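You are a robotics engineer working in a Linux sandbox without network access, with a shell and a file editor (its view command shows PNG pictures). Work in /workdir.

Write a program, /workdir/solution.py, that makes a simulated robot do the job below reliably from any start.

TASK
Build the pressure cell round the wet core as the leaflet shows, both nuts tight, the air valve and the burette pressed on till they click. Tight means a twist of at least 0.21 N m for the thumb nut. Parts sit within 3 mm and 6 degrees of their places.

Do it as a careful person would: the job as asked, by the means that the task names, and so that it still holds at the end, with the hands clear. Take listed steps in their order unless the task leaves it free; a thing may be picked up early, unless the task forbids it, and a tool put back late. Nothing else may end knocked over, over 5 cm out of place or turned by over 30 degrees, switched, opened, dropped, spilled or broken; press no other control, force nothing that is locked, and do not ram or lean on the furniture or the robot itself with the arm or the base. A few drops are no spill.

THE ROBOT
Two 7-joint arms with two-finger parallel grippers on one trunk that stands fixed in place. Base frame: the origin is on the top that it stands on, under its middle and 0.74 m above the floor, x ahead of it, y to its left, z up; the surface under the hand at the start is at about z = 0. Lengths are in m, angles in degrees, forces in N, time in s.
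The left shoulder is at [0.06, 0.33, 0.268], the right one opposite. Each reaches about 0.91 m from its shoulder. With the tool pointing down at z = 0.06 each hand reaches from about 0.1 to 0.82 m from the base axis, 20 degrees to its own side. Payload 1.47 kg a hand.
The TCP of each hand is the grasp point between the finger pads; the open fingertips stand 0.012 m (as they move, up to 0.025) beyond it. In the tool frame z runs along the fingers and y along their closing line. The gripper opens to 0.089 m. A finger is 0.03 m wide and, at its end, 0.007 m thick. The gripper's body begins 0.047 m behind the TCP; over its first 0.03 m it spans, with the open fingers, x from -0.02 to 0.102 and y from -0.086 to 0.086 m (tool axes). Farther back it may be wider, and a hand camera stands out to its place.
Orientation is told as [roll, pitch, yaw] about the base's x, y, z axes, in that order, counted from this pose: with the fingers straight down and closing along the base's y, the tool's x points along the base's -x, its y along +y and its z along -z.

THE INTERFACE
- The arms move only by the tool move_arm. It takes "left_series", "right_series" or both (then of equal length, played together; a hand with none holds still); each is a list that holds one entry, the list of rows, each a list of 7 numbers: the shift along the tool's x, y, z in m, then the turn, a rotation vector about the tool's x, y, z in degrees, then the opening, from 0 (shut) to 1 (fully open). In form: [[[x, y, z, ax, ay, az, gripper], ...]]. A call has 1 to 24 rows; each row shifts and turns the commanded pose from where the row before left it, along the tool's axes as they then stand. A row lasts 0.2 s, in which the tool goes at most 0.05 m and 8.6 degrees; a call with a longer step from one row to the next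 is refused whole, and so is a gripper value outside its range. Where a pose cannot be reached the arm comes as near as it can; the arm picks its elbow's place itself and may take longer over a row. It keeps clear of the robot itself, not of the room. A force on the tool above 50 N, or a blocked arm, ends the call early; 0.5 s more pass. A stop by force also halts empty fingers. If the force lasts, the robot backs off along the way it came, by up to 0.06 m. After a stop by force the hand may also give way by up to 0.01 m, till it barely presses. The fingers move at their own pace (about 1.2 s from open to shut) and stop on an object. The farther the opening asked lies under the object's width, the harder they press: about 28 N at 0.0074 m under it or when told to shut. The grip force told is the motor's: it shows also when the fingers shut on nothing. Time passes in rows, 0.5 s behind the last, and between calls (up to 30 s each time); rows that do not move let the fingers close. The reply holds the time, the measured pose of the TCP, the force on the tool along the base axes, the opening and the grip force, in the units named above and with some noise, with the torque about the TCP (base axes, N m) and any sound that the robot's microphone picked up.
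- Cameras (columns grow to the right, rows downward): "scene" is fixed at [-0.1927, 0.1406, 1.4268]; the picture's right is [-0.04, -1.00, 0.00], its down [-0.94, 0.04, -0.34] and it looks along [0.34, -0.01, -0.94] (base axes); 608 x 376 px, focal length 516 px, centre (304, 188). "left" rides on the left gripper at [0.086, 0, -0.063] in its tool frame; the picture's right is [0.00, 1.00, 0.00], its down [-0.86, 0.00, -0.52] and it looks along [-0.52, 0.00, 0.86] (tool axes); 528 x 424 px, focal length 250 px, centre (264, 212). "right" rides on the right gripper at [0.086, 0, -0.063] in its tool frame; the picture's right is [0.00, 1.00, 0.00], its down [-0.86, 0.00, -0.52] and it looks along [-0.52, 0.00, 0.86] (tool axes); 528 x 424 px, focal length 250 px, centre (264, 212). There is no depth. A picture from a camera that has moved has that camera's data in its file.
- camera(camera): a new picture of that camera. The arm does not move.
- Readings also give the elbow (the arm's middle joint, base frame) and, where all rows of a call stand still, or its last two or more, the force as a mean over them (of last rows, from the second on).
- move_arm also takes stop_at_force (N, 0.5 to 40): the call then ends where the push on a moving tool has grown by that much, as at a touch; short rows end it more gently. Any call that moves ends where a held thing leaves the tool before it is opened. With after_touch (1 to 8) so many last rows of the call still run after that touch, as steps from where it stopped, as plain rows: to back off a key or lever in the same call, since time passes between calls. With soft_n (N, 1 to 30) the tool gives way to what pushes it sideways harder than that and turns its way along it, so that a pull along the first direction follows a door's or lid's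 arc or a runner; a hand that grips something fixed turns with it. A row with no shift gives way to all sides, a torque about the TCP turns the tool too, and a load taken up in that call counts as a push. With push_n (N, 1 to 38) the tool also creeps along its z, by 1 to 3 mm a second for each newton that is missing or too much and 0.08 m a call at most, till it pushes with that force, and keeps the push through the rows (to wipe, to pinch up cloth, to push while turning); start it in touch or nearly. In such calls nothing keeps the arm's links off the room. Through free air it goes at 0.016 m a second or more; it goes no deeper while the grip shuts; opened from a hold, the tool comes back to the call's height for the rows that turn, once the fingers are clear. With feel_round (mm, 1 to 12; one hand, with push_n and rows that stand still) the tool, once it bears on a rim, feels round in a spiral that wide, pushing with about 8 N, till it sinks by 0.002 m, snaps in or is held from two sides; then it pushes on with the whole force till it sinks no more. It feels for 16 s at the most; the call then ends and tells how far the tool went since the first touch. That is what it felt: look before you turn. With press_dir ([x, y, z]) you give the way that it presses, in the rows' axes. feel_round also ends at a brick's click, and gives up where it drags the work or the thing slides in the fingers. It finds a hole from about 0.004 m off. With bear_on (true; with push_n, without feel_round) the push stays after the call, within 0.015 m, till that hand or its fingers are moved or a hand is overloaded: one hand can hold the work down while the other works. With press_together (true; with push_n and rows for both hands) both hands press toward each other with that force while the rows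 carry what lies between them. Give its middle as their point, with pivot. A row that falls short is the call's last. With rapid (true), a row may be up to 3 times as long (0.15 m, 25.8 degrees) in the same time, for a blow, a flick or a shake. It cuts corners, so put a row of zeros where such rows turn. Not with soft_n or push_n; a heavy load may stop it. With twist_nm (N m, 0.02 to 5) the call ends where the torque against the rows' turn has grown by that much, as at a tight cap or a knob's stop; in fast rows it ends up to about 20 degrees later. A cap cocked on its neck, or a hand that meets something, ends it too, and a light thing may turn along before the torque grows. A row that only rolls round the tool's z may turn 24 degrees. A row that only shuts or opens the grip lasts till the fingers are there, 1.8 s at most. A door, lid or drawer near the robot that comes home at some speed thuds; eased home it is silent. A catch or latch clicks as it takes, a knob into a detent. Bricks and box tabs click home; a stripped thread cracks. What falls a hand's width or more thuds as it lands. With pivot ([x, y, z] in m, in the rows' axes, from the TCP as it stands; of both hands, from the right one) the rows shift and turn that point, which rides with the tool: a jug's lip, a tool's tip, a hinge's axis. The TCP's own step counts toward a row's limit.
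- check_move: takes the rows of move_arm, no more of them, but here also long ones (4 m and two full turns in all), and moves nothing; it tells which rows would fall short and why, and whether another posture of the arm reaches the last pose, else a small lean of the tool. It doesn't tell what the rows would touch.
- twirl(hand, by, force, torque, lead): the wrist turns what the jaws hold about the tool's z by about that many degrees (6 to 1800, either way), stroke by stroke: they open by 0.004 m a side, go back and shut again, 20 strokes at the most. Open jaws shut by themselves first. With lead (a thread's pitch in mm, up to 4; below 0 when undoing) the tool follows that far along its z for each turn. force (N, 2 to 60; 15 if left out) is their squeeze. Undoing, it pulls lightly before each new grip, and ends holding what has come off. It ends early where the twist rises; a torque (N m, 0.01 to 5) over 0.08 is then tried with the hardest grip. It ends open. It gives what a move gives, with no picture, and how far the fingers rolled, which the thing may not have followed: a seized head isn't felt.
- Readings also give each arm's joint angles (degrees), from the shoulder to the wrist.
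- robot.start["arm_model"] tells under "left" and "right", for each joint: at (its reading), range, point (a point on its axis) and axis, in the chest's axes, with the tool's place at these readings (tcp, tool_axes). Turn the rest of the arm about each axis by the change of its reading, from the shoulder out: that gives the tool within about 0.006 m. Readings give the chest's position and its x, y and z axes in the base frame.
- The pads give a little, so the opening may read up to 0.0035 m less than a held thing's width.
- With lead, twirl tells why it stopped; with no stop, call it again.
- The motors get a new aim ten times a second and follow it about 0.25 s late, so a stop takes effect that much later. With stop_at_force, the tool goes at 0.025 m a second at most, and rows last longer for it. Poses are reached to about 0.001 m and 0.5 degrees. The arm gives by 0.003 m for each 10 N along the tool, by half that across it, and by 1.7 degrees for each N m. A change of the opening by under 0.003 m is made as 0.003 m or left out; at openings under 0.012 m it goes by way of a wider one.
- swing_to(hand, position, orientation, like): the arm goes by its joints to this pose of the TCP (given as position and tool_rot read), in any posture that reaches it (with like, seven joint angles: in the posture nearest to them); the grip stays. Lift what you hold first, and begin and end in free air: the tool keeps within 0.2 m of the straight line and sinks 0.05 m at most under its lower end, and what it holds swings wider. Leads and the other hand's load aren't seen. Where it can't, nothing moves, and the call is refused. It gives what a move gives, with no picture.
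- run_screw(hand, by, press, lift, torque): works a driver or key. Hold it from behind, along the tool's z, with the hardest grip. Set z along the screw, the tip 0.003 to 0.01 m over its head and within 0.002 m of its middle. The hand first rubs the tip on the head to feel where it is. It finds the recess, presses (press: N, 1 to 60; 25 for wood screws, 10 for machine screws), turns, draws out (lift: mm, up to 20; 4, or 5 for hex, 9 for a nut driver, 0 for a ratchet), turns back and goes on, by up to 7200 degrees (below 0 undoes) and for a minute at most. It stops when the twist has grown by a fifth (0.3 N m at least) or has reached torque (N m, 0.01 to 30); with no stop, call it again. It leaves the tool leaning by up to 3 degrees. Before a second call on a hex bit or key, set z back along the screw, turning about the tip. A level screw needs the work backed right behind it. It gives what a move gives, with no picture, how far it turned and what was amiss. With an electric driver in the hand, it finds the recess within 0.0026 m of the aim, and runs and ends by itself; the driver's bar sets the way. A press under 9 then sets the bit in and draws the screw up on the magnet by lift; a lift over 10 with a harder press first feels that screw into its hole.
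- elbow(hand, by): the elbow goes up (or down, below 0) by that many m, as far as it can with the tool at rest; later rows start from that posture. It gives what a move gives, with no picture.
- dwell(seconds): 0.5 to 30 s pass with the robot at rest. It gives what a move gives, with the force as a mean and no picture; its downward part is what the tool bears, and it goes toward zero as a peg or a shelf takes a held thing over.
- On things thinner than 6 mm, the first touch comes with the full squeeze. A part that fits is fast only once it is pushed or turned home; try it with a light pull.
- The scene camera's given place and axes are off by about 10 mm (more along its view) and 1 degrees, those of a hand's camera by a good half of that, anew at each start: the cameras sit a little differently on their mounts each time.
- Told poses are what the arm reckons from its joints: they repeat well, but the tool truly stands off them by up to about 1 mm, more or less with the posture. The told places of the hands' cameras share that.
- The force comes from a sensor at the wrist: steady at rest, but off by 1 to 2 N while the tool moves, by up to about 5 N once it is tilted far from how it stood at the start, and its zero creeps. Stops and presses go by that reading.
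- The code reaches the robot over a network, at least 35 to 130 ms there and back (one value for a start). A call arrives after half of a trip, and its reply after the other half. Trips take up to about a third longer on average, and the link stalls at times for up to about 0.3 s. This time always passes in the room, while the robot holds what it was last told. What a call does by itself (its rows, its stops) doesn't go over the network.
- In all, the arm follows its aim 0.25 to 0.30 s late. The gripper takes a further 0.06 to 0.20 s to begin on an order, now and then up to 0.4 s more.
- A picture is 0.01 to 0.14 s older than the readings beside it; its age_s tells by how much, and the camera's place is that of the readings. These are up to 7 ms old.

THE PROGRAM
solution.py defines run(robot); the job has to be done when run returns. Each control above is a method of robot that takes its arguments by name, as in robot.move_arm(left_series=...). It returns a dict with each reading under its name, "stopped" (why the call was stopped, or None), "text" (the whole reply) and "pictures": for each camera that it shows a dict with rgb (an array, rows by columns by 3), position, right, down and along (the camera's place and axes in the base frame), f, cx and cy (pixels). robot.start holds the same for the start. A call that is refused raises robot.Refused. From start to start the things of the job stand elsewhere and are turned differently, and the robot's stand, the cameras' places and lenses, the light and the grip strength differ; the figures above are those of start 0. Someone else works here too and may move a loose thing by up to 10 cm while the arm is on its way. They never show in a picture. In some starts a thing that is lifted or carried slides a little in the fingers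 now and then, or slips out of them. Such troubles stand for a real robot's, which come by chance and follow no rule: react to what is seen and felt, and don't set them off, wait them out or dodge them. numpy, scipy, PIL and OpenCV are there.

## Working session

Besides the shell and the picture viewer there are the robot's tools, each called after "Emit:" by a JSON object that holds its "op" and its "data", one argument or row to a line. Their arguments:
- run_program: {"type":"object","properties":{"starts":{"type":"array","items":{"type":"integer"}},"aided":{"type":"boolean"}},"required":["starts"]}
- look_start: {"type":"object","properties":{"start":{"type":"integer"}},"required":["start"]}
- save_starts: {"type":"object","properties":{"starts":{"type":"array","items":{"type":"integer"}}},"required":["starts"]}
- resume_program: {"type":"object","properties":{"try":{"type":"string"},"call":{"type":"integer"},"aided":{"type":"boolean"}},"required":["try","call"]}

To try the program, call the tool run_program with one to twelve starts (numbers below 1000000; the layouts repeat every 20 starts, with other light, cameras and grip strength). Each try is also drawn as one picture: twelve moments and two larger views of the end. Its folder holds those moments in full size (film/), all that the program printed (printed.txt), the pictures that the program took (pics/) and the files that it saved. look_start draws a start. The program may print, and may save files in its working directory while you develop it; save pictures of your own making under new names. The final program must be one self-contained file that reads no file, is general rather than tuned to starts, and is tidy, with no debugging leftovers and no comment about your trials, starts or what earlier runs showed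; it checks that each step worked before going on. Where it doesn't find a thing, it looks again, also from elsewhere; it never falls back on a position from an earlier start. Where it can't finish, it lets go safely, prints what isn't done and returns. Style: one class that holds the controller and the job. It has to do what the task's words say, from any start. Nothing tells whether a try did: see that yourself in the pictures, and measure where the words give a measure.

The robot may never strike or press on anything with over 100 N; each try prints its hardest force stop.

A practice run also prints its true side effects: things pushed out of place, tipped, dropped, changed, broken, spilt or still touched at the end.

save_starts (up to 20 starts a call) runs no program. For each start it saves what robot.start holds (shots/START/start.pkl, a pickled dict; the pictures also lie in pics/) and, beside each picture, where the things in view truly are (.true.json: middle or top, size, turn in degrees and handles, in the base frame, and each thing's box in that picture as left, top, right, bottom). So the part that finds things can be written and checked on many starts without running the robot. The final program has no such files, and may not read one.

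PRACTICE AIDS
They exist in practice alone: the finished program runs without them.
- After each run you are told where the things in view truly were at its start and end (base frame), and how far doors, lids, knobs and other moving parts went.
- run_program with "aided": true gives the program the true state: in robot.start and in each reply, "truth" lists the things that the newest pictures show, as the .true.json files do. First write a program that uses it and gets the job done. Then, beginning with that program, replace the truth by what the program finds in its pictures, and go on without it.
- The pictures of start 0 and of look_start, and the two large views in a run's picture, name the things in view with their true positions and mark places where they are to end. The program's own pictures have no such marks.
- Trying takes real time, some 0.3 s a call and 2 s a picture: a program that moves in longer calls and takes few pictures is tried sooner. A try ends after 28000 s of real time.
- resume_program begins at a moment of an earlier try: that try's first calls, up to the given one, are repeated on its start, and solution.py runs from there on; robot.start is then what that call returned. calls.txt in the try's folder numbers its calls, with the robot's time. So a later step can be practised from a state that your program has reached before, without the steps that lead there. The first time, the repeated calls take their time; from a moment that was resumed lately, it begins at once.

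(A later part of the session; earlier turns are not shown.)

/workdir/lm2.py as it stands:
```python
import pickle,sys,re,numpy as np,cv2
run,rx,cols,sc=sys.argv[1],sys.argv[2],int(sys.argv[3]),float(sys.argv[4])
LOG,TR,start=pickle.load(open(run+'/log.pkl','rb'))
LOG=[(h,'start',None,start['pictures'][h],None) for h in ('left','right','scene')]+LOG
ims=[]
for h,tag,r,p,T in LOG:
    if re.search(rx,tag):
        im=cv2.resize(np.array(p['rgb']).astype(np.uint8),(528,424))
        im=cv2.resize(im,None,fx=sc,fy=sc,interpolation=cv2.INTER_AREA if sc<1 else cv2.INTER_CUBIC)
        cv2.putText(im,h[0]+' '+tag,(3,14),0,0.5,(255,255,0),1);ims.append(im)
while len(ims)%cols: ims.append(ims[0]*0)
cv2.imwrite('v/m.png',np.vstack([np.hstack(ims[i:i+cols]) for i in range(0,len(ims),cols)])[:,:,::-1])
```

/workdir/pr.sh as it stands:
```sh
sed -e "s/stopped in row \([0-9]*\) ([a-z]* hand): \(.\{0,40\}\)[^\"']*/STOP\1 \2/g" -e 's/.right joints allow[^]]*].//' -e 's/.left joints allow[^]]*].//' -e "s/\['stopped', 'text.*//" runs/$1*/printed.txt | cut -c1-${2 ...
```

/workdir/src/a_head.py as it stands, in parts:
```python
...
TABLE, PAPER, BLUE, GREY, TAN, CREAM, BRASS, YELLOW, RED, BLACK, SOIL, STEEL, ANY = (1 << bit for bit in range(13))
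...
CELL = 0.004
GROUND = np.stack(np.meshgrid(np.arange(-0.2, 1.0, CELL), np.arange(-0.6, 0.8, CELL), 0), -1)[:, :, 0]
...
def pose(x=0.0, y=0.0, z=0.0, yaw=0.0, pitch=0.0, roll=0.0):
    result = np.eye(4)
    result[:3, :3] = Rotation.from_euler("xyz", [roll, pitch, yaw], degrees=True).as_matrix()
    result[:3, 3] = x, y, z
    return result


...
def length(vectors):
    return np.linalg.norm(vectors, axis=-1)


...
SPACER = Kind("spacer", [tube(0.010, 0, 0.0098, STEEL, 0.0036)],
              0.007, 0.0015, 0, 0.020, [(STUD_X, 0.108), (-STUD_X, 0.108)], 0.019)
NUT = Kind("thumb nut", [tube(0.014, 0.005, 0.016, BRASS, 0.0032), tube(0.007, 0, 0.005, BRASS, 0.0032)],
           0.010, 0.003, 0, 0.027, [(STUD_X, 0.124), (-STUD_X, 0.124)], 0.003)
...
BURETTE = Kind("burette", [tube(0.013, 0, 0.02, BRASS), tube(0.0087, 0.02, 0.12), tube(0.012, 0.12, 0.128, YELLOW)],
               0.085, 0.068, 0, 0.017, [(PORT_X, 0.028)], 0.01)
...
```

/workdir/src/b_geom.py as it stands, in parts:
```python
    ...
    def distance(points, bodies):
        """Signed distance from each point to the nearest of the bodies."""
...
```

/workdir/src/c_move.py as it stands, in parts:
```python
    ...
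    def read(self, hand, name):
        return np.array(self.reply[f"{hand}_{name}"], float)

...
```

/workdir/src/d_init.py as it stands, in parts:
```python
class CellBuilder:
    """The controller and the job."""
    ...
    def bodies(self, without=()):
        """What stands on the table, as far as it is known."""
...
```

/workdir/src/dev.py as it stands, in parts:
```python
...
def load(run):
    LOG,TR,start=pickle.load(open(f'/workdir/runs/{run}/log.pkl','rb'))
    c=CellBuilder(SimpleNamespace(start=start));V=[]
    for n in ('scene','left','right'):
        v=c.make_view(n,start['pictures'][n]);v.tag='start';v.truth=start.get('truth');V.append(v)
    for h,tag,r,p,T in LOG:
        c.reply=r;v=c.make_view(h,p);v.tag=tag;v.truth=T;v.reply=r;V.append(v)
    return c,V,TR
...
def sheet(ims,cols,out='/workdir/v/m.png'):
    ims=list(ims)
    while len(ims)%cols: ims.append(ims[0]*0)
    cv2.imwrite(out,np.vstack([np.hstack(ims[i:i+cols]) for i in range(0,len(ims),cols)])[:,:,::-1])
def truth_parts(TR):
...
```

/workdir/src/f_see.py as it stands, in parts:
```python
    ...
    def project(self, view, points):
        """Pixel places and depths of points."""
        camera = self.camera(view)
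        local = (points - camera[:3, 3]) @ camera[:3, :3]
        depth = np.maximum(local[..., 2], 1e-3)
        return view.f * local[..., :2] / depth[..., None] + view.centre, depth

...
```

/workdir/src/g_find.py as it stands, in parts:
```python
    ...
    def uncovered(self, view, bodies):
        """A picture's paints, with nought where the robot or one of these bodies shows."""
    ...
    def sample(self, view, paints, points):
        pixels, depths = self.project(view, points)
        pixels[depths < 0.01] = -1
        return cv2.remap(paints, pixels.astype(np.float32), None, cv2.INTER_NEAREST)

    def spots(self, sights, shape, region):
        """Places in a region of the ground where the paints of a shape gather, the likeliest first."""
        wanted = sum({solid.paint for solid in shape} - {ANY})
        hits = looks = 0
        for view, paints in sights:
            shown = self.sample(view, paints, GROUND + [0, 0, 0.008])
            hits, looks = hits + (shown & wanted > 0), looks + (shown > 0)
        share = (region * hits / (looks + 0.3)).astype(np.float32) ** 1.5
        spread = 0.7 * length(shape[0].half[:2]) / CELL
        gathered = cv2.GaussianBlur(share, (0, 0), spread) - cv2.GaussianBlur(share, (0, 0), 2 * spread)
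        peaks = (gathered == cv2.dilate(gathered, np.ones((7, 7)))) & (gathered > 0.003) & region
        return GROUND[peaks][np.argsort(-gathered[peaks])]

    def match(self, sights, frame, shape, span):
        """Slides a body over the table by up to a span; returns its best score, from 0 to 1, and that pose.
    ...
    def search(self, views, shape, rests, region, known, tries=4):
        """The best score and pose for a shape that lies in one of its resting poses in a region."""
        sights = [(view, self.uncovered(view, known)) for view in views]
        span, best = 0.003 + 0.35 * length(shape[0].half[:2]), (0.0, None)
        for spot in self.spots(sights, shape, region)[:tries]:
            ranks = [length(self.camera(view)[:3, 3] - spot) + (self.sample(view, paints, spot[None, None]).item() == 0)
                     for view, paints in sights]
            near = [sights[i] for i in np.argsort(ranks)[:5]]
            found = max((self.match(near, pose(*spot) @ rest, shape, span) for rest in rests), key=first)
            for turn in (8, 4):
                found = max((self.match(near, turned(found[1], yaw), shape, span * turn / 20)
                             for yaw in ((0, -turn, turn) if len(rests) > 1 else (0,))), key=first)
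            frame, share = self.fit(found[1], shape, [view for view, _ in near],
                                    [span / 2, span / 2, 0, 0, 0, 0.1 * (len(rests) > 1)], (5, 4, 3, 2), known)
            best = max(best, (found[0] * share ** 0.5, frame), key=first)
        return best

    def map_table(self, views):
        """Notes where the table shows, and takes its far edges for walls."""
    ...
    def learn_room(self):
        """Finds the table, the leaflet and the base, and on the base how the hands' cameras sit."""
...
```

View /workdir/v/m1.png

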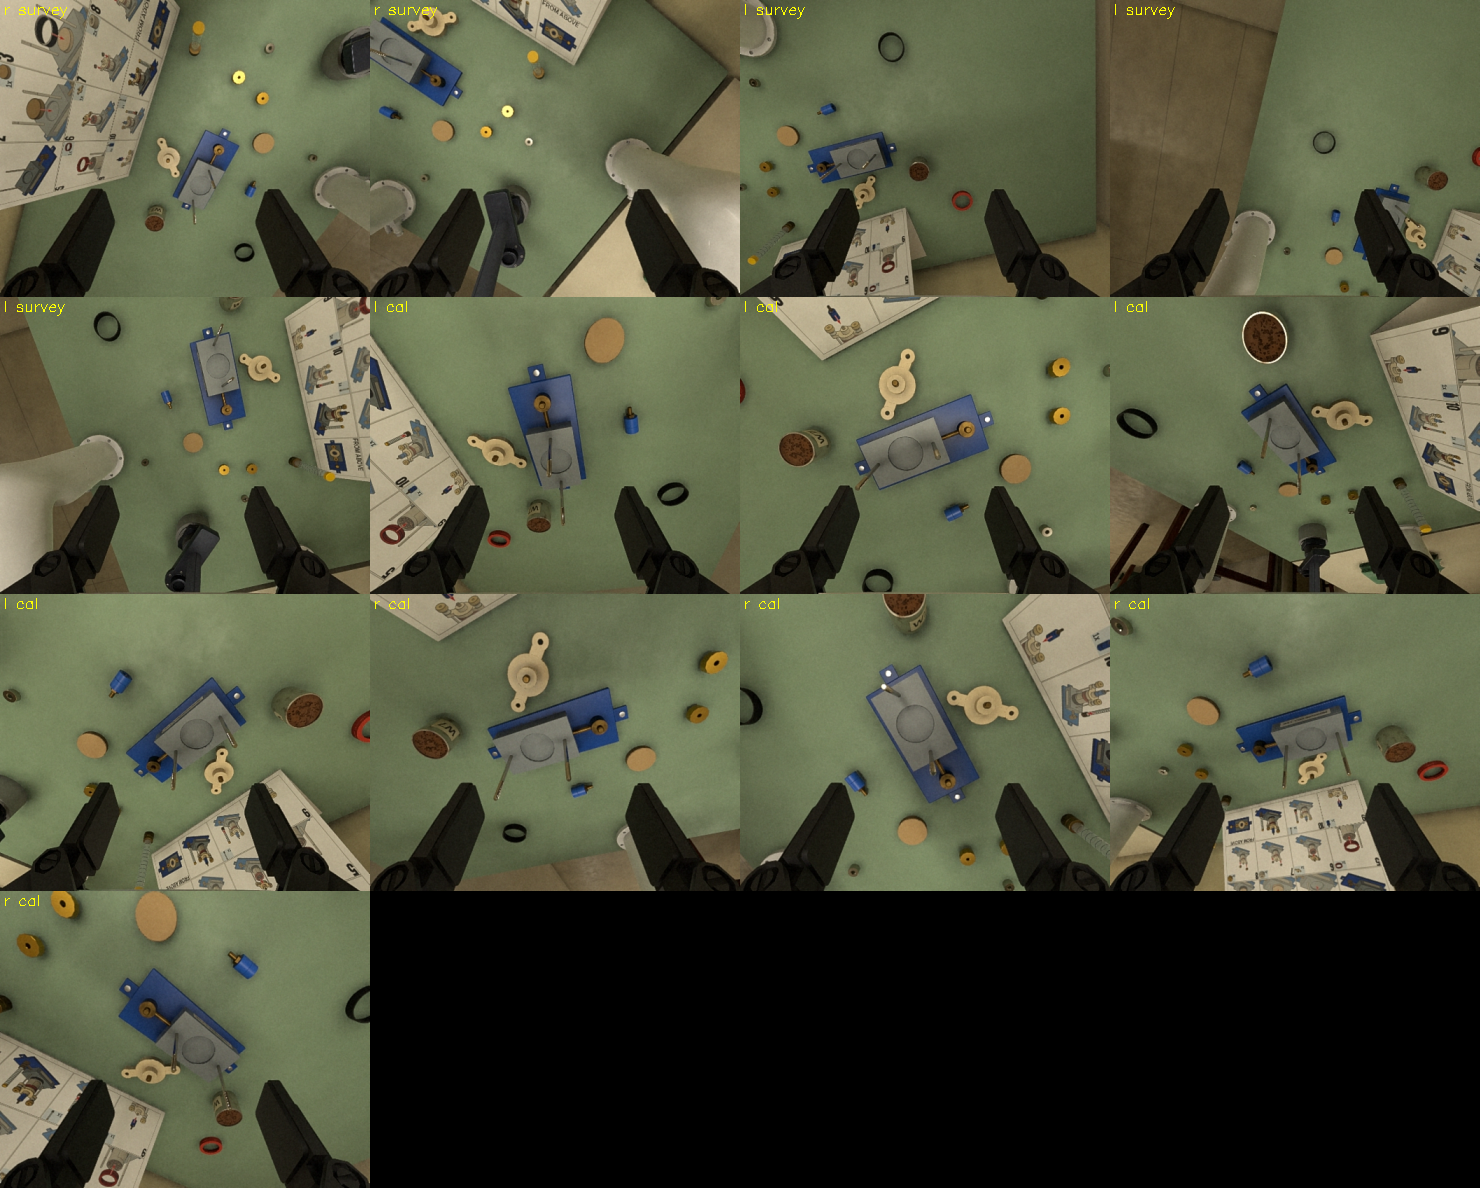

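View /workdir/v/m.png

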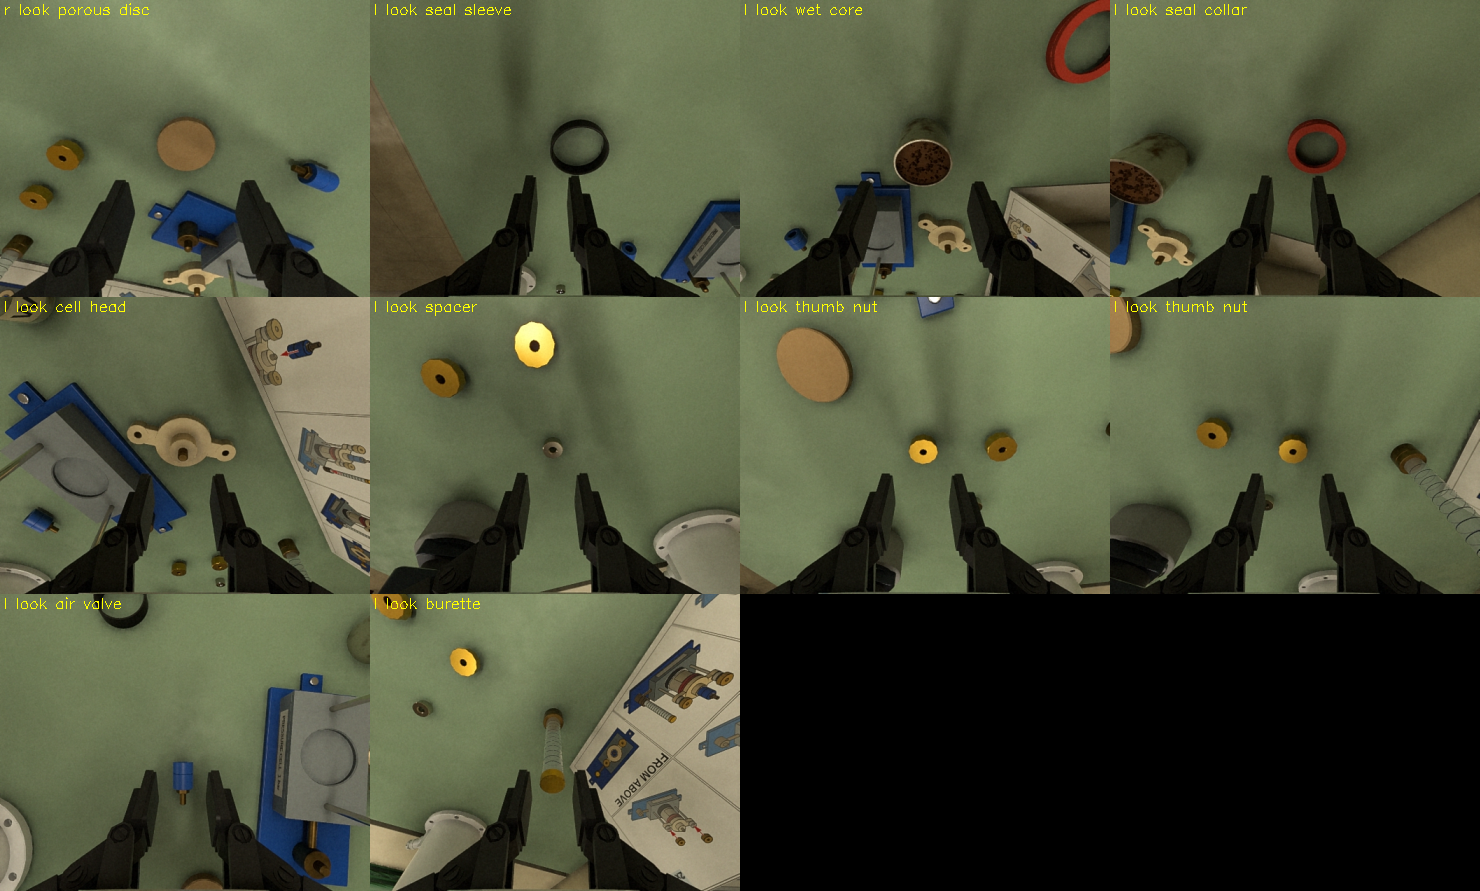

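```bash
cd /workdir/src; cat > t12.py <<'E'
from dev import *
import t5lib
for s in sys.argv[1:]:
    c,V,TR=t5lib.room(s);tp=truth_parts(TR)
    for p in c.parts:
        if p.kind is SPACER: break
        q=[t for t in tp if t.kind is p.kind and not any(o.pose is t.pose for o in c.parts)][0];p.pose=q.pose
    region = c.table & (c.distance(GROUND, c.bodies()) > 0.002)
    sights=[(v,c.uncovered(v,c.bodies())) for v in c.views]
    sp=c.spots(sights,SPACER.shape,region)
    out=[]
    for q in tp:
        if q.kind is SPACER:
            d=length(sp[:,:2]-q.pose[:2,3]);out.append((int(d.argmin()),round(d.min()*1000),round(float(c.match(sights,q.pose,q.shape,0.004)[0]),2)))
    print(s,len(sp),out,sp[:6,:2].round(2).tolist())
E
cat > t5lib.py <<'E'
from dev import *
class B(CellBuilder):
    def survey(s,p): s.views+=s.pend.pop(0) if s.pend else [];s.map_table(s.views+[s.overview])
    def look_at(s,*a):
        if s.cal: s.views.append(s.cal.pop(0))
    def search(s,*a):
        r=CellBuilder.search(s,*a);s.sc.append(float(round(r[0],2)));return r
def room(s):
    c,V,TR=load(s if '_' in s else f'017_start{s}');c.__class__=B;c.pend=[[v for v in V if v.tag=='survey']];c.cal=[v for v in V if v.tag=='cal'];c.sc=[];c.reply=c.robot.start
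    c.learn_room();return c,V,TR
E
time python t12.py 40 41 42 43 44 45 46 47 48 49
```

```text
40 86 [(5, 4, 0.62), (6, 1, 0.66)] [[-0.1, 0.26], [0.76, 0.72], [0.78, 0.7], [-0.13, 0.23], [0.09, -0.45], [0.16, -0.08]]
41 85 [(4, 4, 0.61), (0, 1, 0.68)] [[0.19, 0.11], [0.09, -0.45], [0.87, 0.61], [-0.12, 0.23], [0.16, -0.02], [0.46, -0.38]]
42 84 [(0, 1, 0.78), (1, 1, 0.68)] [[0.34, 0.01], [0.12, 0.19], [0.08, -0.44], [0.84, 0.64], [-0.13, -0.23], [0.78, 0.7]]
43 86 [(0, 1, 0.79), (1, 2, 0.74)] [[0.47, 0.1], [0.26, -0.13], [0.95, 0.12], [0.87, 0.62], [0.11, -0.48], [0.79, 0.7]]
44 93 [(29, 4, 0.57), (3, 4, 0.66)] [[0.47, -0.11], [0.87, 0.62], [-0.11, -0.25], [0.21, -0.22], [0.91, 0.58], [-0.1, 0.26]]
45 105 [(0, 4, 0.58), (1, 3, 0.65)] [[0.16, -0.21], [0.14, 0.06], [-0.06, 0.29], [0.06, -0.55], [-0.12, -0.38], [0.07, 0.43]]
46 100 [(0, 2, 0.82), (1, 4, 0.74)] [[0.26, 0.25], [0.2, 0.09], [-0.08, 0.27], [0.37, -0.46], [0.94, 0.1], [0.08, -0.43]]
47 84 [(1, 4, 0.79), (4, 1, 0.66)] [[0.87, 0.62], [0.38, -0.07], [0.45, -0.26], [0.9, 0.59], [0.11, 0.11], [0.83, 0.66]]
48 76 [(2, 2, 0.69), (0, 1, 0.73)] [[0.12, -0.13], [0.9, 0.45], [0.14, -0.04], [0.44, -0.28], [0.72, 0.0], [-0.16, -0.34]]
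49 78 [(0, 2, 0.81), (1, 2, 0.83)] [[0.37, 0.05], [0.54, 0.07], [0.64, 0.07], [0.73, -0.01], [-0.1, 0.25], [0.88, 0.04]]
real	0m56.390s
user	1m4.961s
sys	0m1.392s
```

```bash
cd /workdir/src; python - <<'E'
s=open('g_find.py').read()
old=s[s.index("        hits = looks = 0\n"):s.index("        peaks = (gathered ==")]
new='''        shown = np.array([self.sample(view, paints, GROUND + [0, 0, 0.008]) for view, paints in sights])
        looks = (shown > 0).sum(0) + 0.3
        share, foreign = (region * (shown & wanted > 0).sum(0) / looks) ** 1.5, (shown > TABLE).sum(0) / looks
        spread = 0.7 * length(shape[0].half[:2]) / CELL
        gathered = cv2.GaussianBlur(share, (0, 0), spread) - cv2.GaussianBlur(share, (0, 0), 2 * spread)
        gathered *= (1 - cv2.GaussianBlur(foreign, (0, 0), 3 * spread)) ** 4
'''
s=s.replace(old,new).replace("(gathered > 0.003)","(gathered > 0.001)")
open('g_find.py','w').write(s)
E
(python t12.py 40 41 44 45 47 > o1.txt &  python t5.py 40 44 45 > o2.txt; wait); cat o1.txt o2.txt
```

```text
40 91 [(0, 4, 0.62), (1, 1, 0.66)] [[0.16, -0.08], [0.11, 0.22], [0.51, -0.16], [-0.07, -0.28], [0.75, 0.17], [0.48, -0.04]]
41 86 [(1, 4, 0.61), (0, 1, 0.68)] [[0.19, 0.11], [0.16, -0.02], [0.47, -0.16], [-0.04, -0.32], [0.66, -0.02], [-0.17, -0.11]]
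44 83 [(1, 4, 0.57), (0, 2, 0.66)] [[0.22, -0.22], [0.11, -0.02], [0.47, -0.11], [-0.06, -0.3], [0.8, 0.7], [-0.05, -0.03]]
45 108 [(1, 4, 0.58), (0, 3, 0.65)] [[0.14, 0.06], [0.16, -0.21], [0.45, -0.16], [-0.08, -0.28], [0.58, 0.03], [0.52, -0.22]]
47 80 [(0, 4, 0.79), (1, 1, 0.66)] [[0.38, -0.07], [0.11, 0.11], [0.45, -0.26], [0.74, 0.03], [0.68, 0.8], [0.44, -0.4]]
40 leaflet [ 6. 47.] -13.3 base [0.4135 0.1808] -135 5
   walls [(89, 0.8), (-46, 0.6), (-31, 0.77), (0, 1.0), (45, 1.08)] -> [(90, 0.8), (-66, 0.59), (-45, 0.59), (0, 1.0), (44, 1.06)] leaflet back -40 0.58
    [0.25, 0.52, 0.68, 0.68, 0.69, 0.58, 0.64, 0.64, 0.06, 0.78, 0.58, 0.6, 0.58] [1, 1, 3, 3, 3, 1, None, 2, 2, 4, 2] 15
44 leaflet [ 0. -2.] -0.3 base [0.414  0.1804] -135 5
   walls [(91, 0.79), (-52, 0.48), (-27, 0.81), (0, 1.0), (30, 1.09), (44, 1.05)] -> [(89, 0.8), (-48, 0.6), (-44, 0.6), (0, 1.0), (42, 1.07), (46, 1.06)] leaflet back -44 0.54
    [0.4, 0.5, 0.71, 0.61, 0.74, 0.64, 0.68, 0.71, 0.59, 0.84, 0.79, 0.61, 0.57] [1, 1, 1, 2, 3, 1, 2, 1, 1, 2, 1] 14
45 leaflet [ 1. -3.] -0.2 base [0.3434 0.1094] -135 3
   walls [(40, 0.97), (43, 0.96), (50, 0.95), (90, 0.74), (113, 0.46), (-56, 0.65), (-43, 0.62), (0, 1.0)] -> [(-47, 0.6), (-45, 0.6), (0, 1.0), (43, 0.97), (46, 0.95), (79, 0.86), (84, 0.83)] leaflet back -43 0.58
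    [0.4, 0.39, 0.65, 0.67, 0.73, 0.56, 0.51, 0.52, 0.14, 0.58, 0.35, 0.58, 0.5] [1, 2, 1, 3, 2, 1, None, 2, None, 2, 4] 12
```

```bash
cd /workdir/src; python - <<'E'
s=open('g_find.py').read()
s=s.replace('''        gathered *= (1 - cv2.GaussianBlur(foreign, (0, 0), 3 * spread)) ** 4
''','').replace("(gathered > 0.001)","(gathered > 0.003)")
s=s.replace('''        return GROUND[peaks][np.argsort(-gathered[peaks])]''','''        gathered *= (1 - cv2.GaussianBlur(foreign, (0, 0), 3 * spread)) ** 4
        return GROUND[peaks][np.argsort(-gathered[peaks])]''')
s=s.replace("for turn in (8, 4):","for turn in (10, 6, 3):")
open('g_find.py','w').write(s)
E
(python t5.py 40 41 42 43 44 > o1.txt &  python t5.py 45 46 47 48 49 > o2.txt; wait); grep -v walls o1.txt o2.txt -h; cd ..; python lm2.py runs/017_start45 'survey|cal' 4 0.7
```

```text
40 leaflet [ 1. -0.] -0.4 base [0.4135 0.1808] -135 5
    [0.46, 0.52, 0.69, 0.68, 0.69, 0.59, 0.64, 0.63, 0.45, 0.78, 0.59, 0.6, 0.59] [1, 1, 3, 3, 3, 1, 2, 2, 2, 4, 2] 16
41 leaflet [ 1. -1.] -0.3 base [0.414  0.1803] -135 5
    [0.44, 0.49, 0.68, 0.67, 0.76, 0.54, 0.69, 0.64, 0.55, 0.77, 0.72, 0.71, 0.48] [1, 3, 2, 1, 2, 1, 2, 1, 2, 2, 3] 16
42 leaflet [-0. -2.] -0.3 base [0.4135 0.1806] -135 5
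    [0.35, 0.48, 0.59, 0.64, 0.71, 0.52, 0.54, 0.64, 0.53, 0.79, 0.57, 0.81, 0.62] [2, 1, 2, 2, 2, 2, 2, 2, 2, 1, 4] 17
43 leaflet [-0. -4.] 0.2 base [0.4136 0.1801] -135 6
    [0.43, 0.56, 0.7, 0.73, 0.72, 0.56, 0.7, 0.59, 0.56, 0.75, 0.63, 0.8, 0.67] [1, 2, 1, 2, 3, 2, 3, 3, 1, 0, 2] 17
44 leaflet [ 0. -2.] -0.3 base [0.414  0.1804] -135 6
    [0.42, 0.51, 0.71, 0.61, 0.74, 0.63, 0.69, 0.72, 0.59, 0.84, 0.79, 0.61, 0.57] [1, 1, 1, 2, 3, 1, 2, 1, 1, 4, 1] 16
45 leaflet [ 1. -3.] -0.1 base [0.3434 0.1094] -135 4
    [0.4, 0.39, 0.65, 0.67, 0.73, 0.56, 0.52, 0.52, 0.14, 0.58, 0.36, 0.56, 0.5] [1, 2, 1, 3, 2, 1, None, 2, None, 2, 4] 16
46 leaflet [ 0. -3.] 0.2 base [0.4134 0.1805] -135 5
    [0.42, 0.48, 0.66, 0.74, 0.69, 0.55, 0.63, 0.52, 0.52, 0.84, 0.69, 0.79, 0.75] [3, 2, 2, 2, 1, 2, 1, 1, 1, 2, 3] 16
47 leaflet [ 0. -2.] -0.1 base [0.4141 0.1808] -135 5
    [0.39, 0.46, 0.56, 0.58, 0.67, 0.54, 0.64, 0.64, 0.43, 0.74, 0.65, 0.7, 0.6] [2, 2, 1, 1, 1, 1, 3, 1, 1, 3, 3] 16
48 leaflet [ 0. -1.] -0.1 base [0.343  0.1101] -135 6
    [0.33, 0.42, 0.65, 0.62, 0.71, 0.49, 0.61, 0.53, 0.4, 0.76, 0.7, 0.68, 0.67] [1, 3, 1, 3, 3, 1, 2, 1, 0, 2, 2] 17
49 leaflet [ 4. -3.] 0.7 base [0.4144 0.1805] -135 6
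    [0.36, 0.36, 0.64, 0.65, 0.74, 0.47, 0.64, 0.65, 0.54, 0.77, 0.76, 0.79, 0.78] [1, 2, 2, 2, 3, 1, 1, 1, 1, 2, 2] 15
```

View /workdir/v/m.png

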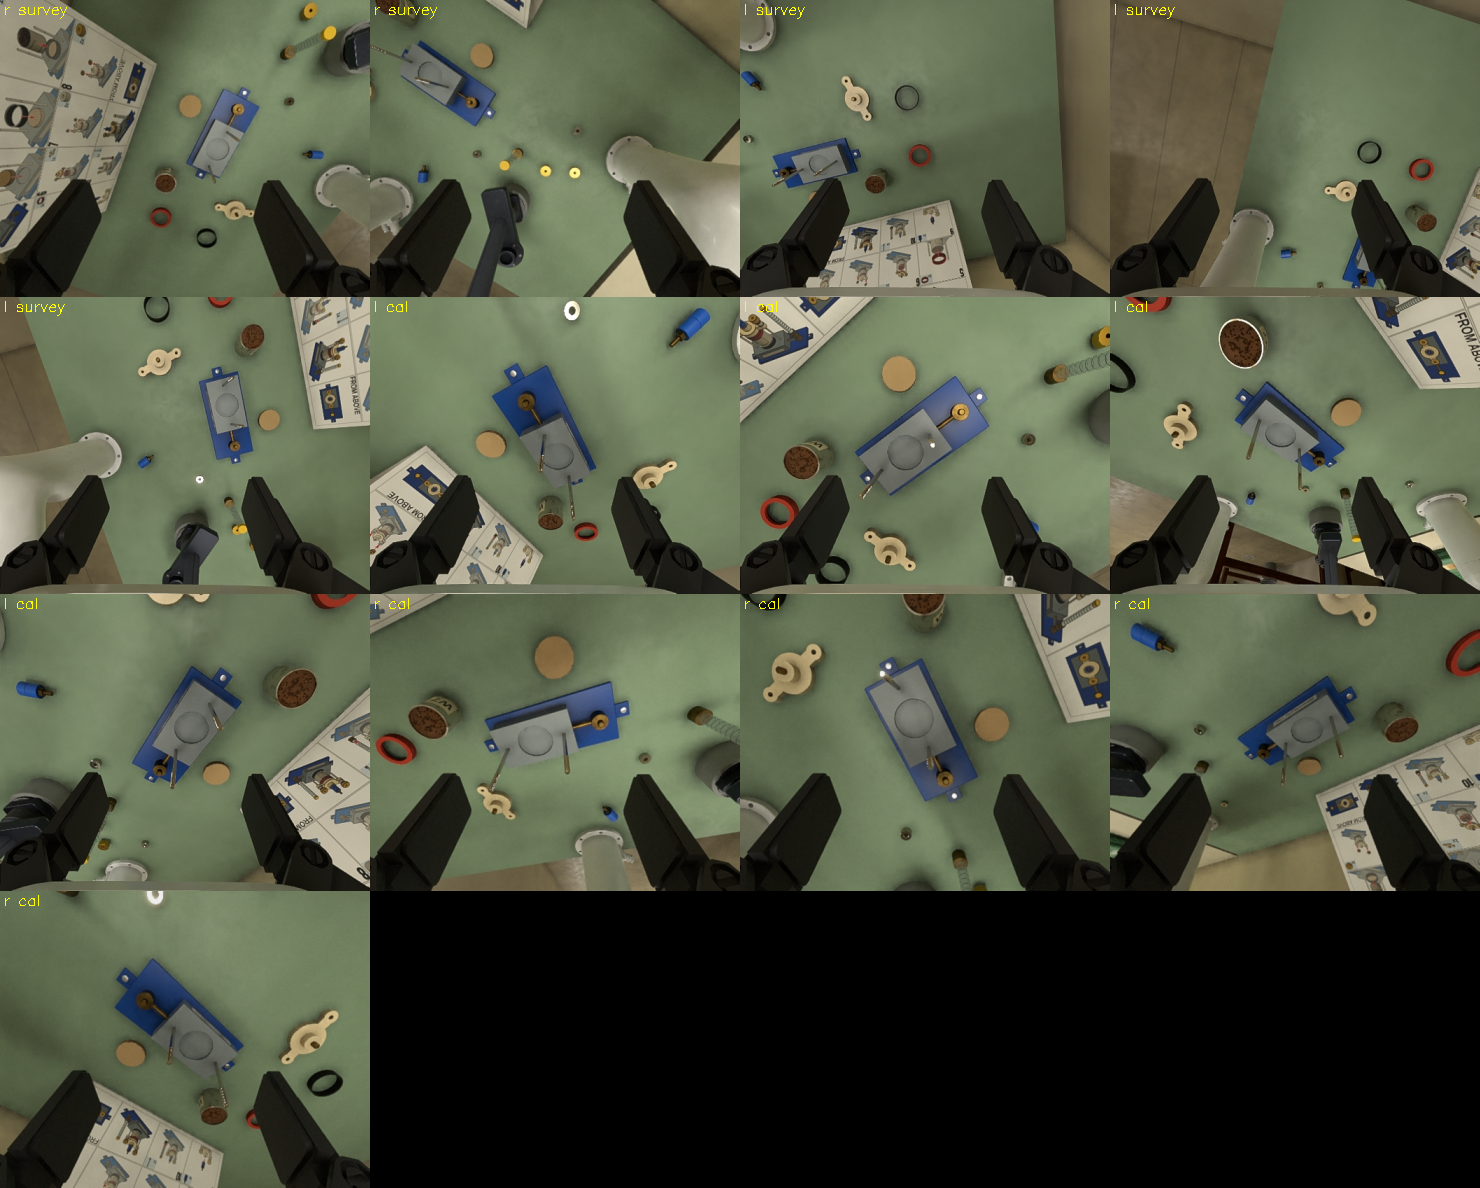

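```bash
cd /workdir/src; cat > t13.py <<'E'
from dev import *
import t5lib
for s in sys.argv[1:]:
    c,V,TR=t5lib.room(s);tp=truth_parts(TR)
    for p in c.parts:
        if p.kind is BURETTE: break
        q=[t for t in tp if t.kind is p.kind and not any(o.pose is t.pose for o in c.parts)][0];p.pose=q.pose
    region = c.table & (c.distance(GROUND, c.bodies()) > 0.002)
    sights=[(v,c.uncovered(v,c.bodies())) for v in c.views]
    ims=[]
    for k in (BURETTE,NUT):
      sp=c.spots(sights,k.shape,region)
      for q in tp:
        if q.kind is k:
            d=length(sp[:,:2]-q.pose[:2,3]);print(k.name,q.pose[:2,3],int(d.argmin()),round(d.min()*1000),[round(float(c.match([si],q.pose,q.shape,0.004)[0]),2) for si in sights],c.fit(q.pose,q.shape,c.views,[0.003,0.003,0,0,0,0],(5,4,3,2),c.bodies())[1])
            for v,pa in sights:
                u=c.project(v,q.pose[None,:3,3]+[0,0,0.06*(k is BURETTE)])[0][0]
                if k is BURETTE and (u>0).all() and (u<[528,424]).all():
                    im=v.rgb.copy();im2=im.copy();im2[pa==0]=0;im2[pa&BRASS>0]=(255,0,0);im2[pa&YELLOW>0]=(255,0,255);im2[pa==TABLE]=(0,255,0)
                    ims+=[cv2.resize(cv2.getRectSubPix(i,(120,120),tuple(map(float,u))),None,fx=2,fy=2) for i in (im,im2)]
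    sheet(ims,6)
E
python t13.py 45
```

```text
burette [ 0.127 -0.045] 1 5 [0.0, 0.0, 0.53, 0.45, 0.03, 0.0, 0.38, 0.01, 0.12, 0.5, 0.11, 0.15, 0.13, 0.15, 0.07] 0.6145833333333334
thumb nut [ 0.07  -0.108] 0 2 [0.0, 0.0, 0.7, 0.68, 0.0, 0.0, 0.58, 0.0, 0.61, 0.0, 0.04, 0.04, 0.41, 0.04, 0.0] 0.6666666666666666
thumb nut [ 0.053 -0.181] 2 6 [0.0, 0.0, 0.0, 0.08, 0.0, 0.0, 0.04, 0.0, 0.03, 0.0, 0.68, 0.0, 0.0, 0.0, 0.0] 0.6730769230769231
```

View /workdir/v/m.png

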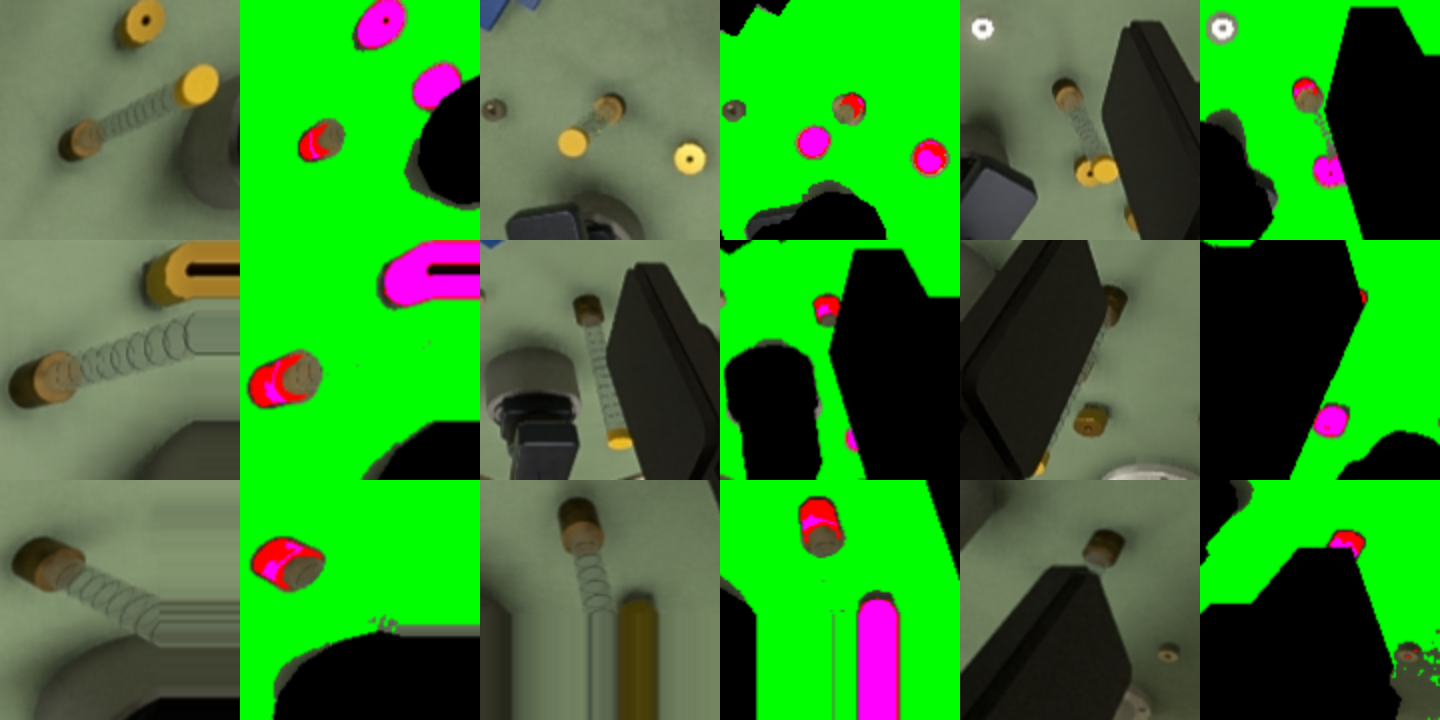

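```bash
cd /workdir; for r in 007 008 009 010 011 012; do echo "== $r"; grep -n -i "twirl\|twist" runs/${r}*/calls.txt | cut -c1-170 | tail -8; done; sh pr.sh 008 260 | tail -30
```

```text
== 007
== 008
== 009
== 010
== 011
== 012
164:164 212.6 s twirl
167:167 280.4 s twirl
191:191 370.6 s twirl
194:194 432.8 s twirl
swing [ 0.25 -0.28  0.38] [0.2496, -0.2797, 0.3795] [0.1, 0.0, -70.0] [ 15. -53.   0. 132.  -0. 101. -95.] [ 14.5 -52.9   0.1 132.2   0.2 100.6 -95.4] 1.7 None
swing [0.3  0.3  0.25] [0.3003, 0.2998, 0.2498] [-0.2, -0.2, 179.9] [  7. -49.   0. 152.   0.  77.   7.] [  6.8 -48.3   0.4 151.9   0.1  76.6   7. ] 3.7 None
swing [0.3  0.   0.33] [0.2995, 0.0007, 0.3295] [-0.2, 0.0, -10.0] [  54.  -14.    0.  115.   -0.   79. -116.] [  52.8  -13.7    1.2  114.6    0.2   79.2 -116.1] 1.6 None
right hand would fall short: row 2, 3 (row 2: the arm would meet the robot's body; short by 0.024 m and 0.0 degrees; no clear posture reaches the last pose from here)
go [0.1769 0.1534 0.4255] [0.1774, 0.1539, 0.4254] [0.1, -48.6, 49.7] F [0.2, 0.7, 0.7] None
go [0.3  0.3  0.25] [0.3007, 0.3004, 0.2495] [-0.1, -0.1, 140.0] F [0.0, -0.1, -0.2] None
grip 0.0889 0.0889 0.0 [0.1, 0.0, -0.2] None
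go [0.3  0.3  0.25] [0.2996, 0.3002, 0.2497] [-0.1, 0.2, -130.1] F [-0.1, -0.2, -0.1] None
grip 0.0889 0.0889 0.1 [0.0, -0.3, 0.0] None
go [0.3  0.3  0.25] [0.2996, 0.3002, 0.2498] [-0.1, 0.2, -130.1] F [0.0, -0.2, 0.0] None
grip 0.06 0.0601 0.0 [0.1, -0.2, -0.1] None
go [0.3  0.3  0.25] [0.2996, 0.3002, 0.2498] [-0.1, 0.2, -130.1] F [0.2, 0.0, 0.0] None
grip 0.025 0.0249 0.0 [0.0, -0.2, 0.2] None
go [0.3  0.3  0.25] [0.3, 0.2997, 0.2499] [0.1, 0.3, -40.1] F [0.3, -0.2, 0.0] None
grip 0.025 0.0249 0.1 [0.1, -0.2, 0.1] None
```

```bash
cd /workdir; for r in 009 010 011; do echo "== $r"; sh pr.sh $r 250 | tail -32; done
```

```text
== 009
swing [0.564 0.235 0.22 ] [0.5635, 0.235, 0.2199] [0.0, 0.1, -90.0] [ 11.   9.   0. 108.   0.  64. 101.] [ 12.9   8.5  -2.3 108.    0.3  63.5 100.5] 2.3 None
grip 0.073 0.0719 0.0 [0.2, -0.4, -0.1] None
go [0.564  0.235  0.0971] [0.564, 0.2346, 0.0975] [0.0, 0.1, -90.0] F [-0.2, 0.1, -0.3] None
{'name': 'wet core', 'centre': [0.564, 0.235, 0.025], 'size': [0.053, 0.053, 0.05], 'yaw': -22.0, 'tilt': 0, 'foot_top_z': [0.0, 0.05]}
go [0.564  0.235  0.0971] [0.5639, 0.2347, 0.0976] [0.0, 0.1, -90.0] F [0.0, 0.0, 0.0] None
go [0.564  0.235  0.0471] [0.564, 0.2348, 0.0475] [0.0, 0.1, -90.0] F [-0.1, 0.1, 0.2] None
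grip 0.045 0.0532 27.9 [0.0, -0.1, 0.3] None
go [0.564 0.235 0.2  ] [0.5638, 0.2353, 0.1999] [-0.1, 0.1, -90.0] F [0.0, -0.1, -2.8] None
swing [0.4122 0.1805 0.2   ] [0.4123, 0.1804, 0.2005] [0.1, 0.1, -109.5] [ 23. -15.   0. 137.   0.  58.  93.] [ 19.4 -14.9   3.4 137.2   1.   57.6  92.7] 2.2 None
go [0.4122 0.1805 0.1021] [0.4128, 0.1809, 0.1019] [0.1, 0.1, -109.5] F [-0.1, -0.1, -2.8] None
go [0.4122 0.1805 0.0861] [0.4129, 0.1809, 0.0885] [0.1, 0.1, -109.5] F [-0.1, -0.2, -2.2] STOP11 the force on the tool changed by as much's line, as far along as the tool got
[0.04, 0.04, -0.02] []
grip 0.065 0.0649 0.1 [0.2, -0.2, -0.1] None
go [0.4129 0.1809 0.2   ] [0.4125, 0.1799, 0.2] [0.1, 0.1, -109.5] F [0.0, -0.2, -0.2] None
TRUTH [('wet core', [0.414, 0.181, 0.066], -42.0, 0)]
swing [0.727 0.204 0.22 ] [0.7269, 0.2044, 0.2206] [0.1, 0.0, -89.9] [ 11.  48.   0.  47.   0.  84. 101.] [ 11.4  48.3  -1.6  47.3   1.2  84.3 100.3] 2.7 None
grip 0.08 0.0796 0.0 [-0.1, 0.3, 0.1] None
go [0.727  0.204  0.0738] [0.727, 0.2037, 0.0729] [0.1, 0.0, -89.9] F [0.0, -0.1, 0.0] None
{'name': 'seal collar', 'centre': [0.727, 0.204, 0.007], 'size': [0.06, 0.06, 0.013], 'yaw': 145.0, 'tilt': 0, 'foot_top_z': [0.0, 0.013]}
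go [0.727  0.204  0.0738] [0.727, 0.2037, 0.073] [0.1, 0.0, -89.9] F [0.1, 0.2, -0.1] None
go [0.727  0.204  0.0238] [0.7266, 0.2039, 0.0235] [0.1, 0.0, -89.9] F [0.3, -0.2, 0.0] None
grip 0.064 0.0636 0.1 [0.1, -0.4, 0.0] None
grip 0.0585 0.0587 0.8 [-0.1, -0.2, -0.1] None
grip 0.0555 0.0557 0.6 [0.1, -0.1, -0.1] None
go [0.727 0.204 0.2  ] [0.7271, 0.204, 0.2002] [0.2, 0.0, -89.9] F [-0.1, -0.1, 0.3] None
swing [0.4122 0.1805 0.2   ] [0.4115, 0.1802, 0.2001] [0.2, 0.0, -109.6] [ 23. -15.   0. 137.   0.  58.  93.] [ 20.3 -15.    2.6 137.4   0.8  57.5  92.8] 2.4 None
go [0.4122 0.1805 0.1208] [0.4123, 0.1805, 0.1205] [0.0, 0.0, -109.6] F [0.1, -0.1, 0.1] None
go [0.4122 0.1805 0.1028] [0.4122, 0.1806, 0.1029] [0.0, 0.0, -109.6] F [-0.1, -0.3, 0.3] None
[0.05, 0.0, -0.01] []
grip 0.072 0.0724 0.0 [0.1, -0.1, 0.2] None
go [0.4122 0.1805 0.2   ] [0.4119, 0.1803, 0.2002] [0.1, 0.0, -109.6] F [0.0, -0.1, -0.1] None
TRUTH [('seal collar', [0.572, 0.215, 0.007], 132.0, 0)]
== 010
go [0.389 0.457 0.034] [0.3882, 0.456, 0.0346] [0.1, -0.1, -90.0] F [-0.4, -0.1, 0.2] None
grip 0.022 0.022 0.1 [0.0, -0.2, 0.0] None
go [0.389 0.457 0.15 ] [0.3876, 0.456, 0.1503] [0.2, 0.0, -90.0] F [0.1, -0.3, 0.0] None
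TRUTH [('seal sleeve', [0.363, 0.457, 0.008], -156.0, 0)]
swing [0.727 0.204 0.15 ] [0.7271, 0.2039, 0.15] [0.0, 0.0, -90.0] [ 11.  48.   0.  59.   0.  73. 101.] [ 10.4  47.9   0.6  59.5  -0.4  72.5 100.9] 2.6 None
grip 0.075 0.0748 0.0 [0.0, -0.1, -0.1] None
TRUTH [('seal collar', [0.727, 0.204, 0.007], 145.0, 0)]
go [0.727  0.204  0.0238] [0.7267, 0.2036, 0.024] [0.1, -0.1, -90.0] F [0.1, -0.3, -0.4] None
grip 0.055 0.0552 0.6 [-0.1, 0.0, 1.0] None
grip 0.05 0.0488 0.9 [0.2, 0.1, 1.3] None
grip 0.045 0.0444 0.8 [-0.3, 0.0, 1.4] None
grip 0.038 0.0372 3.5 [0.0, -0.1, 1.4] STOP1 the held thing left the tool; the comman
grip 0.05 0.0504 0.6 [-0.1, -0.1, -0.1] None
go [0.727 0.204 0.05 ] [0.7268, 0.2037, 0.0508] [0.1, -0.1, -90.0] F [-0.1, -0.1, -0.2] None
TRUTH [('seal collar', [0.727, 0.204, 0.03], 144.0, 0)]
go [0.727  0.204  0.0238] [0.7271, 0.2034, 0.0252] [0.0, -0.1, -90.0] F [0.4, -0.2, 0.7] None
grip 0.075 0.0757 0.1 [0.1, -0.2, 0.3] None
go [0.727 0.204 0.07 ] [0.7268, 0.2034, 0.0709] [0.0, -0.1, -90.0] F [0.0, -0.4, -0.2] None
TRUTH [('seal collar', [0.728, 0.204, 0.007], 144.0, 0)]
grip 0.022 0.022 0.1 [-0.1, -0.1, -0.4] None
go [0.751 0.204 0.05 ] [0.7508, 0.2042, 0.0512] [0.0, -0.1, -90.0] F [0.0, -0.1, -0.1] None
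go [0.751 0.204 0.03 ] [0.7513, 0.2037, 0.031] [0.0, -0.1, -90.0] F [0.0, -0.1, 0.1] None
grip 0.0 0.0132 27.8 [0.1, -0.3, 0.1] None
go [0.751 0.204 0.08 ] [0.7507, 0.2039, 0.0813] [0.0, -0.1, -90.0] F [0.1, -0.4, -0.2] None
TRUTH [('seal collar', [0.728, 0.205, 0.057], 144.0, 0)]
go [0.751 0.204 0.2  ] [0.749, 0.2046, 0.2003] [0.2, 0.0, -150.1] F [0.0, -0.4, 0.1] None
go [0.751 0.204 0.08 ] [0.751, 0.2038, 0.0812] [0.0, -0.1, -90.1] F [0.0, -0.2, 0.0] None
TRUTH [('seal collar', [0.728, 0.205, 0.057], 144.0, 0)]
go [0.751 0.204 0.034] [0.7507, 0.2038, 0.035] [0.0, -0.1, -90.1] F [0.2, -0.1, -0.2] None
grip 0.022 0.022 0.1 [0.0, -0.1, -0.1] None
go [0.751 0.204 0.15 ] [0.7503, 0.204, 0.15] [-0.1, 0.0, -90.1] F [-0.1, -0.4, -0.4] None
TRUTH [('seal collar', [0.729, 0.204, 0.007], 143.0, 0)]
== 011
TRUTH [('wet core', [0.413, 0.181, 0.066], -67.0, 0)]
swing [0.727 0.204 0.2  ] [0.7268, 0.2038, 0.1999] [0.0, -0.1, -90.2] [ 11.  48.   0.  52.   0.  81. 101.] [ 11.4  47.6  -1.4  51.9   1.1  80.4 100. ] 2.6 None
grip 0.026 0.0255 0.1 [0.1, -0.5, 0.2] None
WHERE seal collar [0.727, 0.204, 0.007] 145.0 0
go [0.7504 0.204  0.07  ] [0.7501, 0.2046, 0.07] [0.0, -0.1, -90.2] F [0.4, 0.0, -0.2] None
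WHERE seal collar [0.727, 0.204, 0.007] 145.0 0
go [0.7504 0.204  0.045 ] [0.7496, 0.204, 0.0448] [-0.1, -0.1, -90.2] F [0.1, -0.3, 0.1] None
go [0.7504 0.204  0.0335] [0.7501, 0.2041, 0.0338] [0.0, -0.1, -90.2] F [0.1, 0.0, 0.2] None
grip 0 0.0132 28.4 [0.5, -0.2, 0.4] None
go [0.7504 0.204  0.2   ] [0.7494, 0.2047, 0.2] [0.2, -0.1, -90.2] F [0.1, -0.2, -0.1] None
swing [0.4296 0.1639 0.2   ] [0.4296, 0.1645, 0.1998] [0.1, 0.1, -134.6] [ 24. -10.   0. 133.   0.  57.  69.] [ 22.9 -10.5   1.2 133.1   0.2  57.3  69.4] 3.0 None
go [0.4296 0.1639 0.1325] [0.4295, 0.1638, 0.1327] [0.1, 0.1, -134.6] F [0.0, -0.2, 0.2] None
go [0.4296 0.1639 0.1125] [0.4294, 0.1641, 0.1171] [0.1, 0.1, -134.6] F [-0.2, -0.1, 0.8] STOP14 the force on the tool changed by as much's line, as far along as the tool got
[0.04, -0.01, 0.0] []
grip 0.026000000000000002 0.026 0.0 [0.1, 0.0, 0.1] None
go [0.4294 0.1641 0.2   ] [0.4292, 0.1643, 0.2] [0.1, 0.1, -134.6] F [-0.2, -0.2, -0.1] None
TRUTH [('seal collar', [0.414, 0.18, 0.089], 99.0, 0)]
swing [0.469 0.087 0.22 ] [0.4697, 0.0868, 0.2199] [-0.1, -0.2, -88.0] [ 31.   2.   0. 116.   0.  62. 123.] [ 22.8   1.8   7.9 116.3   0.   62.  122.7] 2.0 None
grip 0.048 0.048 0.2 [-0.1, -0.1, 0.2] None
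go [0.469  0.087  0.0882] [0.4689, 0.0873, 0.0883] [-0.1, -0.2, -88.1] F [0.1, 0.0, 0.1] None
{'name': 'cell head', 'centre': [0.469, 0.087, 0.018], 'size': [0.116, 0.059, 0.036], 'yaw': 92.0, 'tilt': 0, 'foot_top_z': [0.0, 0.036]}
go [0.469  0.087  0.0882] [0.4688, 0.0873, 0.0884] [-0.1, -0.2, -88.1] F [0.0, -0.2, -0.2] None
go [0.469  0.087  0.0382] [0.4688, 0.0869, 0.0379] [-0.1, -0.2, -88.1] F [-0.2, -0.1, 0.0] None
grip 0.02 0.0279 27.3 [-0.3, 0.1, 0.6] None
go [0.469 0.087 0.2  ] [0.4689, 0.0874, 0.2001] [-0.2, -0.2, -88.1] F [-0.1, 0.0, -1.4] None
swing [0.413  0.1804 0.2   ] [0.4126, 0.1809, 0.1999] [0.2, 0.0, -134.7] [ 23. -15.   0. 137.   0.  58.  68.] [ 21.1 -14.9   1.7 137.3   0.6  57.4  67.8] 1.8 None
go [0.413  0.1804 0.1742] [0.413, 0.1804, 0.1741] [0.2, 0.0, -134.6] F [0.1, 0.0, -1.2] None
go [0.413  0.1804 0.1302] [0.4137, 0.1801, 0.1663] [0.3, -0.1, -134.5] F [0.8, -1.6, -0.4] STOP8 the force on the tool changed by as much's line, as far along as the tool got
[-0.04, 0.02, 0.06] []
grip 0.04 0.04 0.1 [0.2, -0.2, 0.2] None
go [0.4137 0.1801 0.2   ] [0.4134, 0.18, 0.2004] [0.3, -0.1, -134.5] F [0.1, 0.0, -0.1] None
TRUTH [('cell head', [0.414, 0.181, 0.114], 45.0, 0)]
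```

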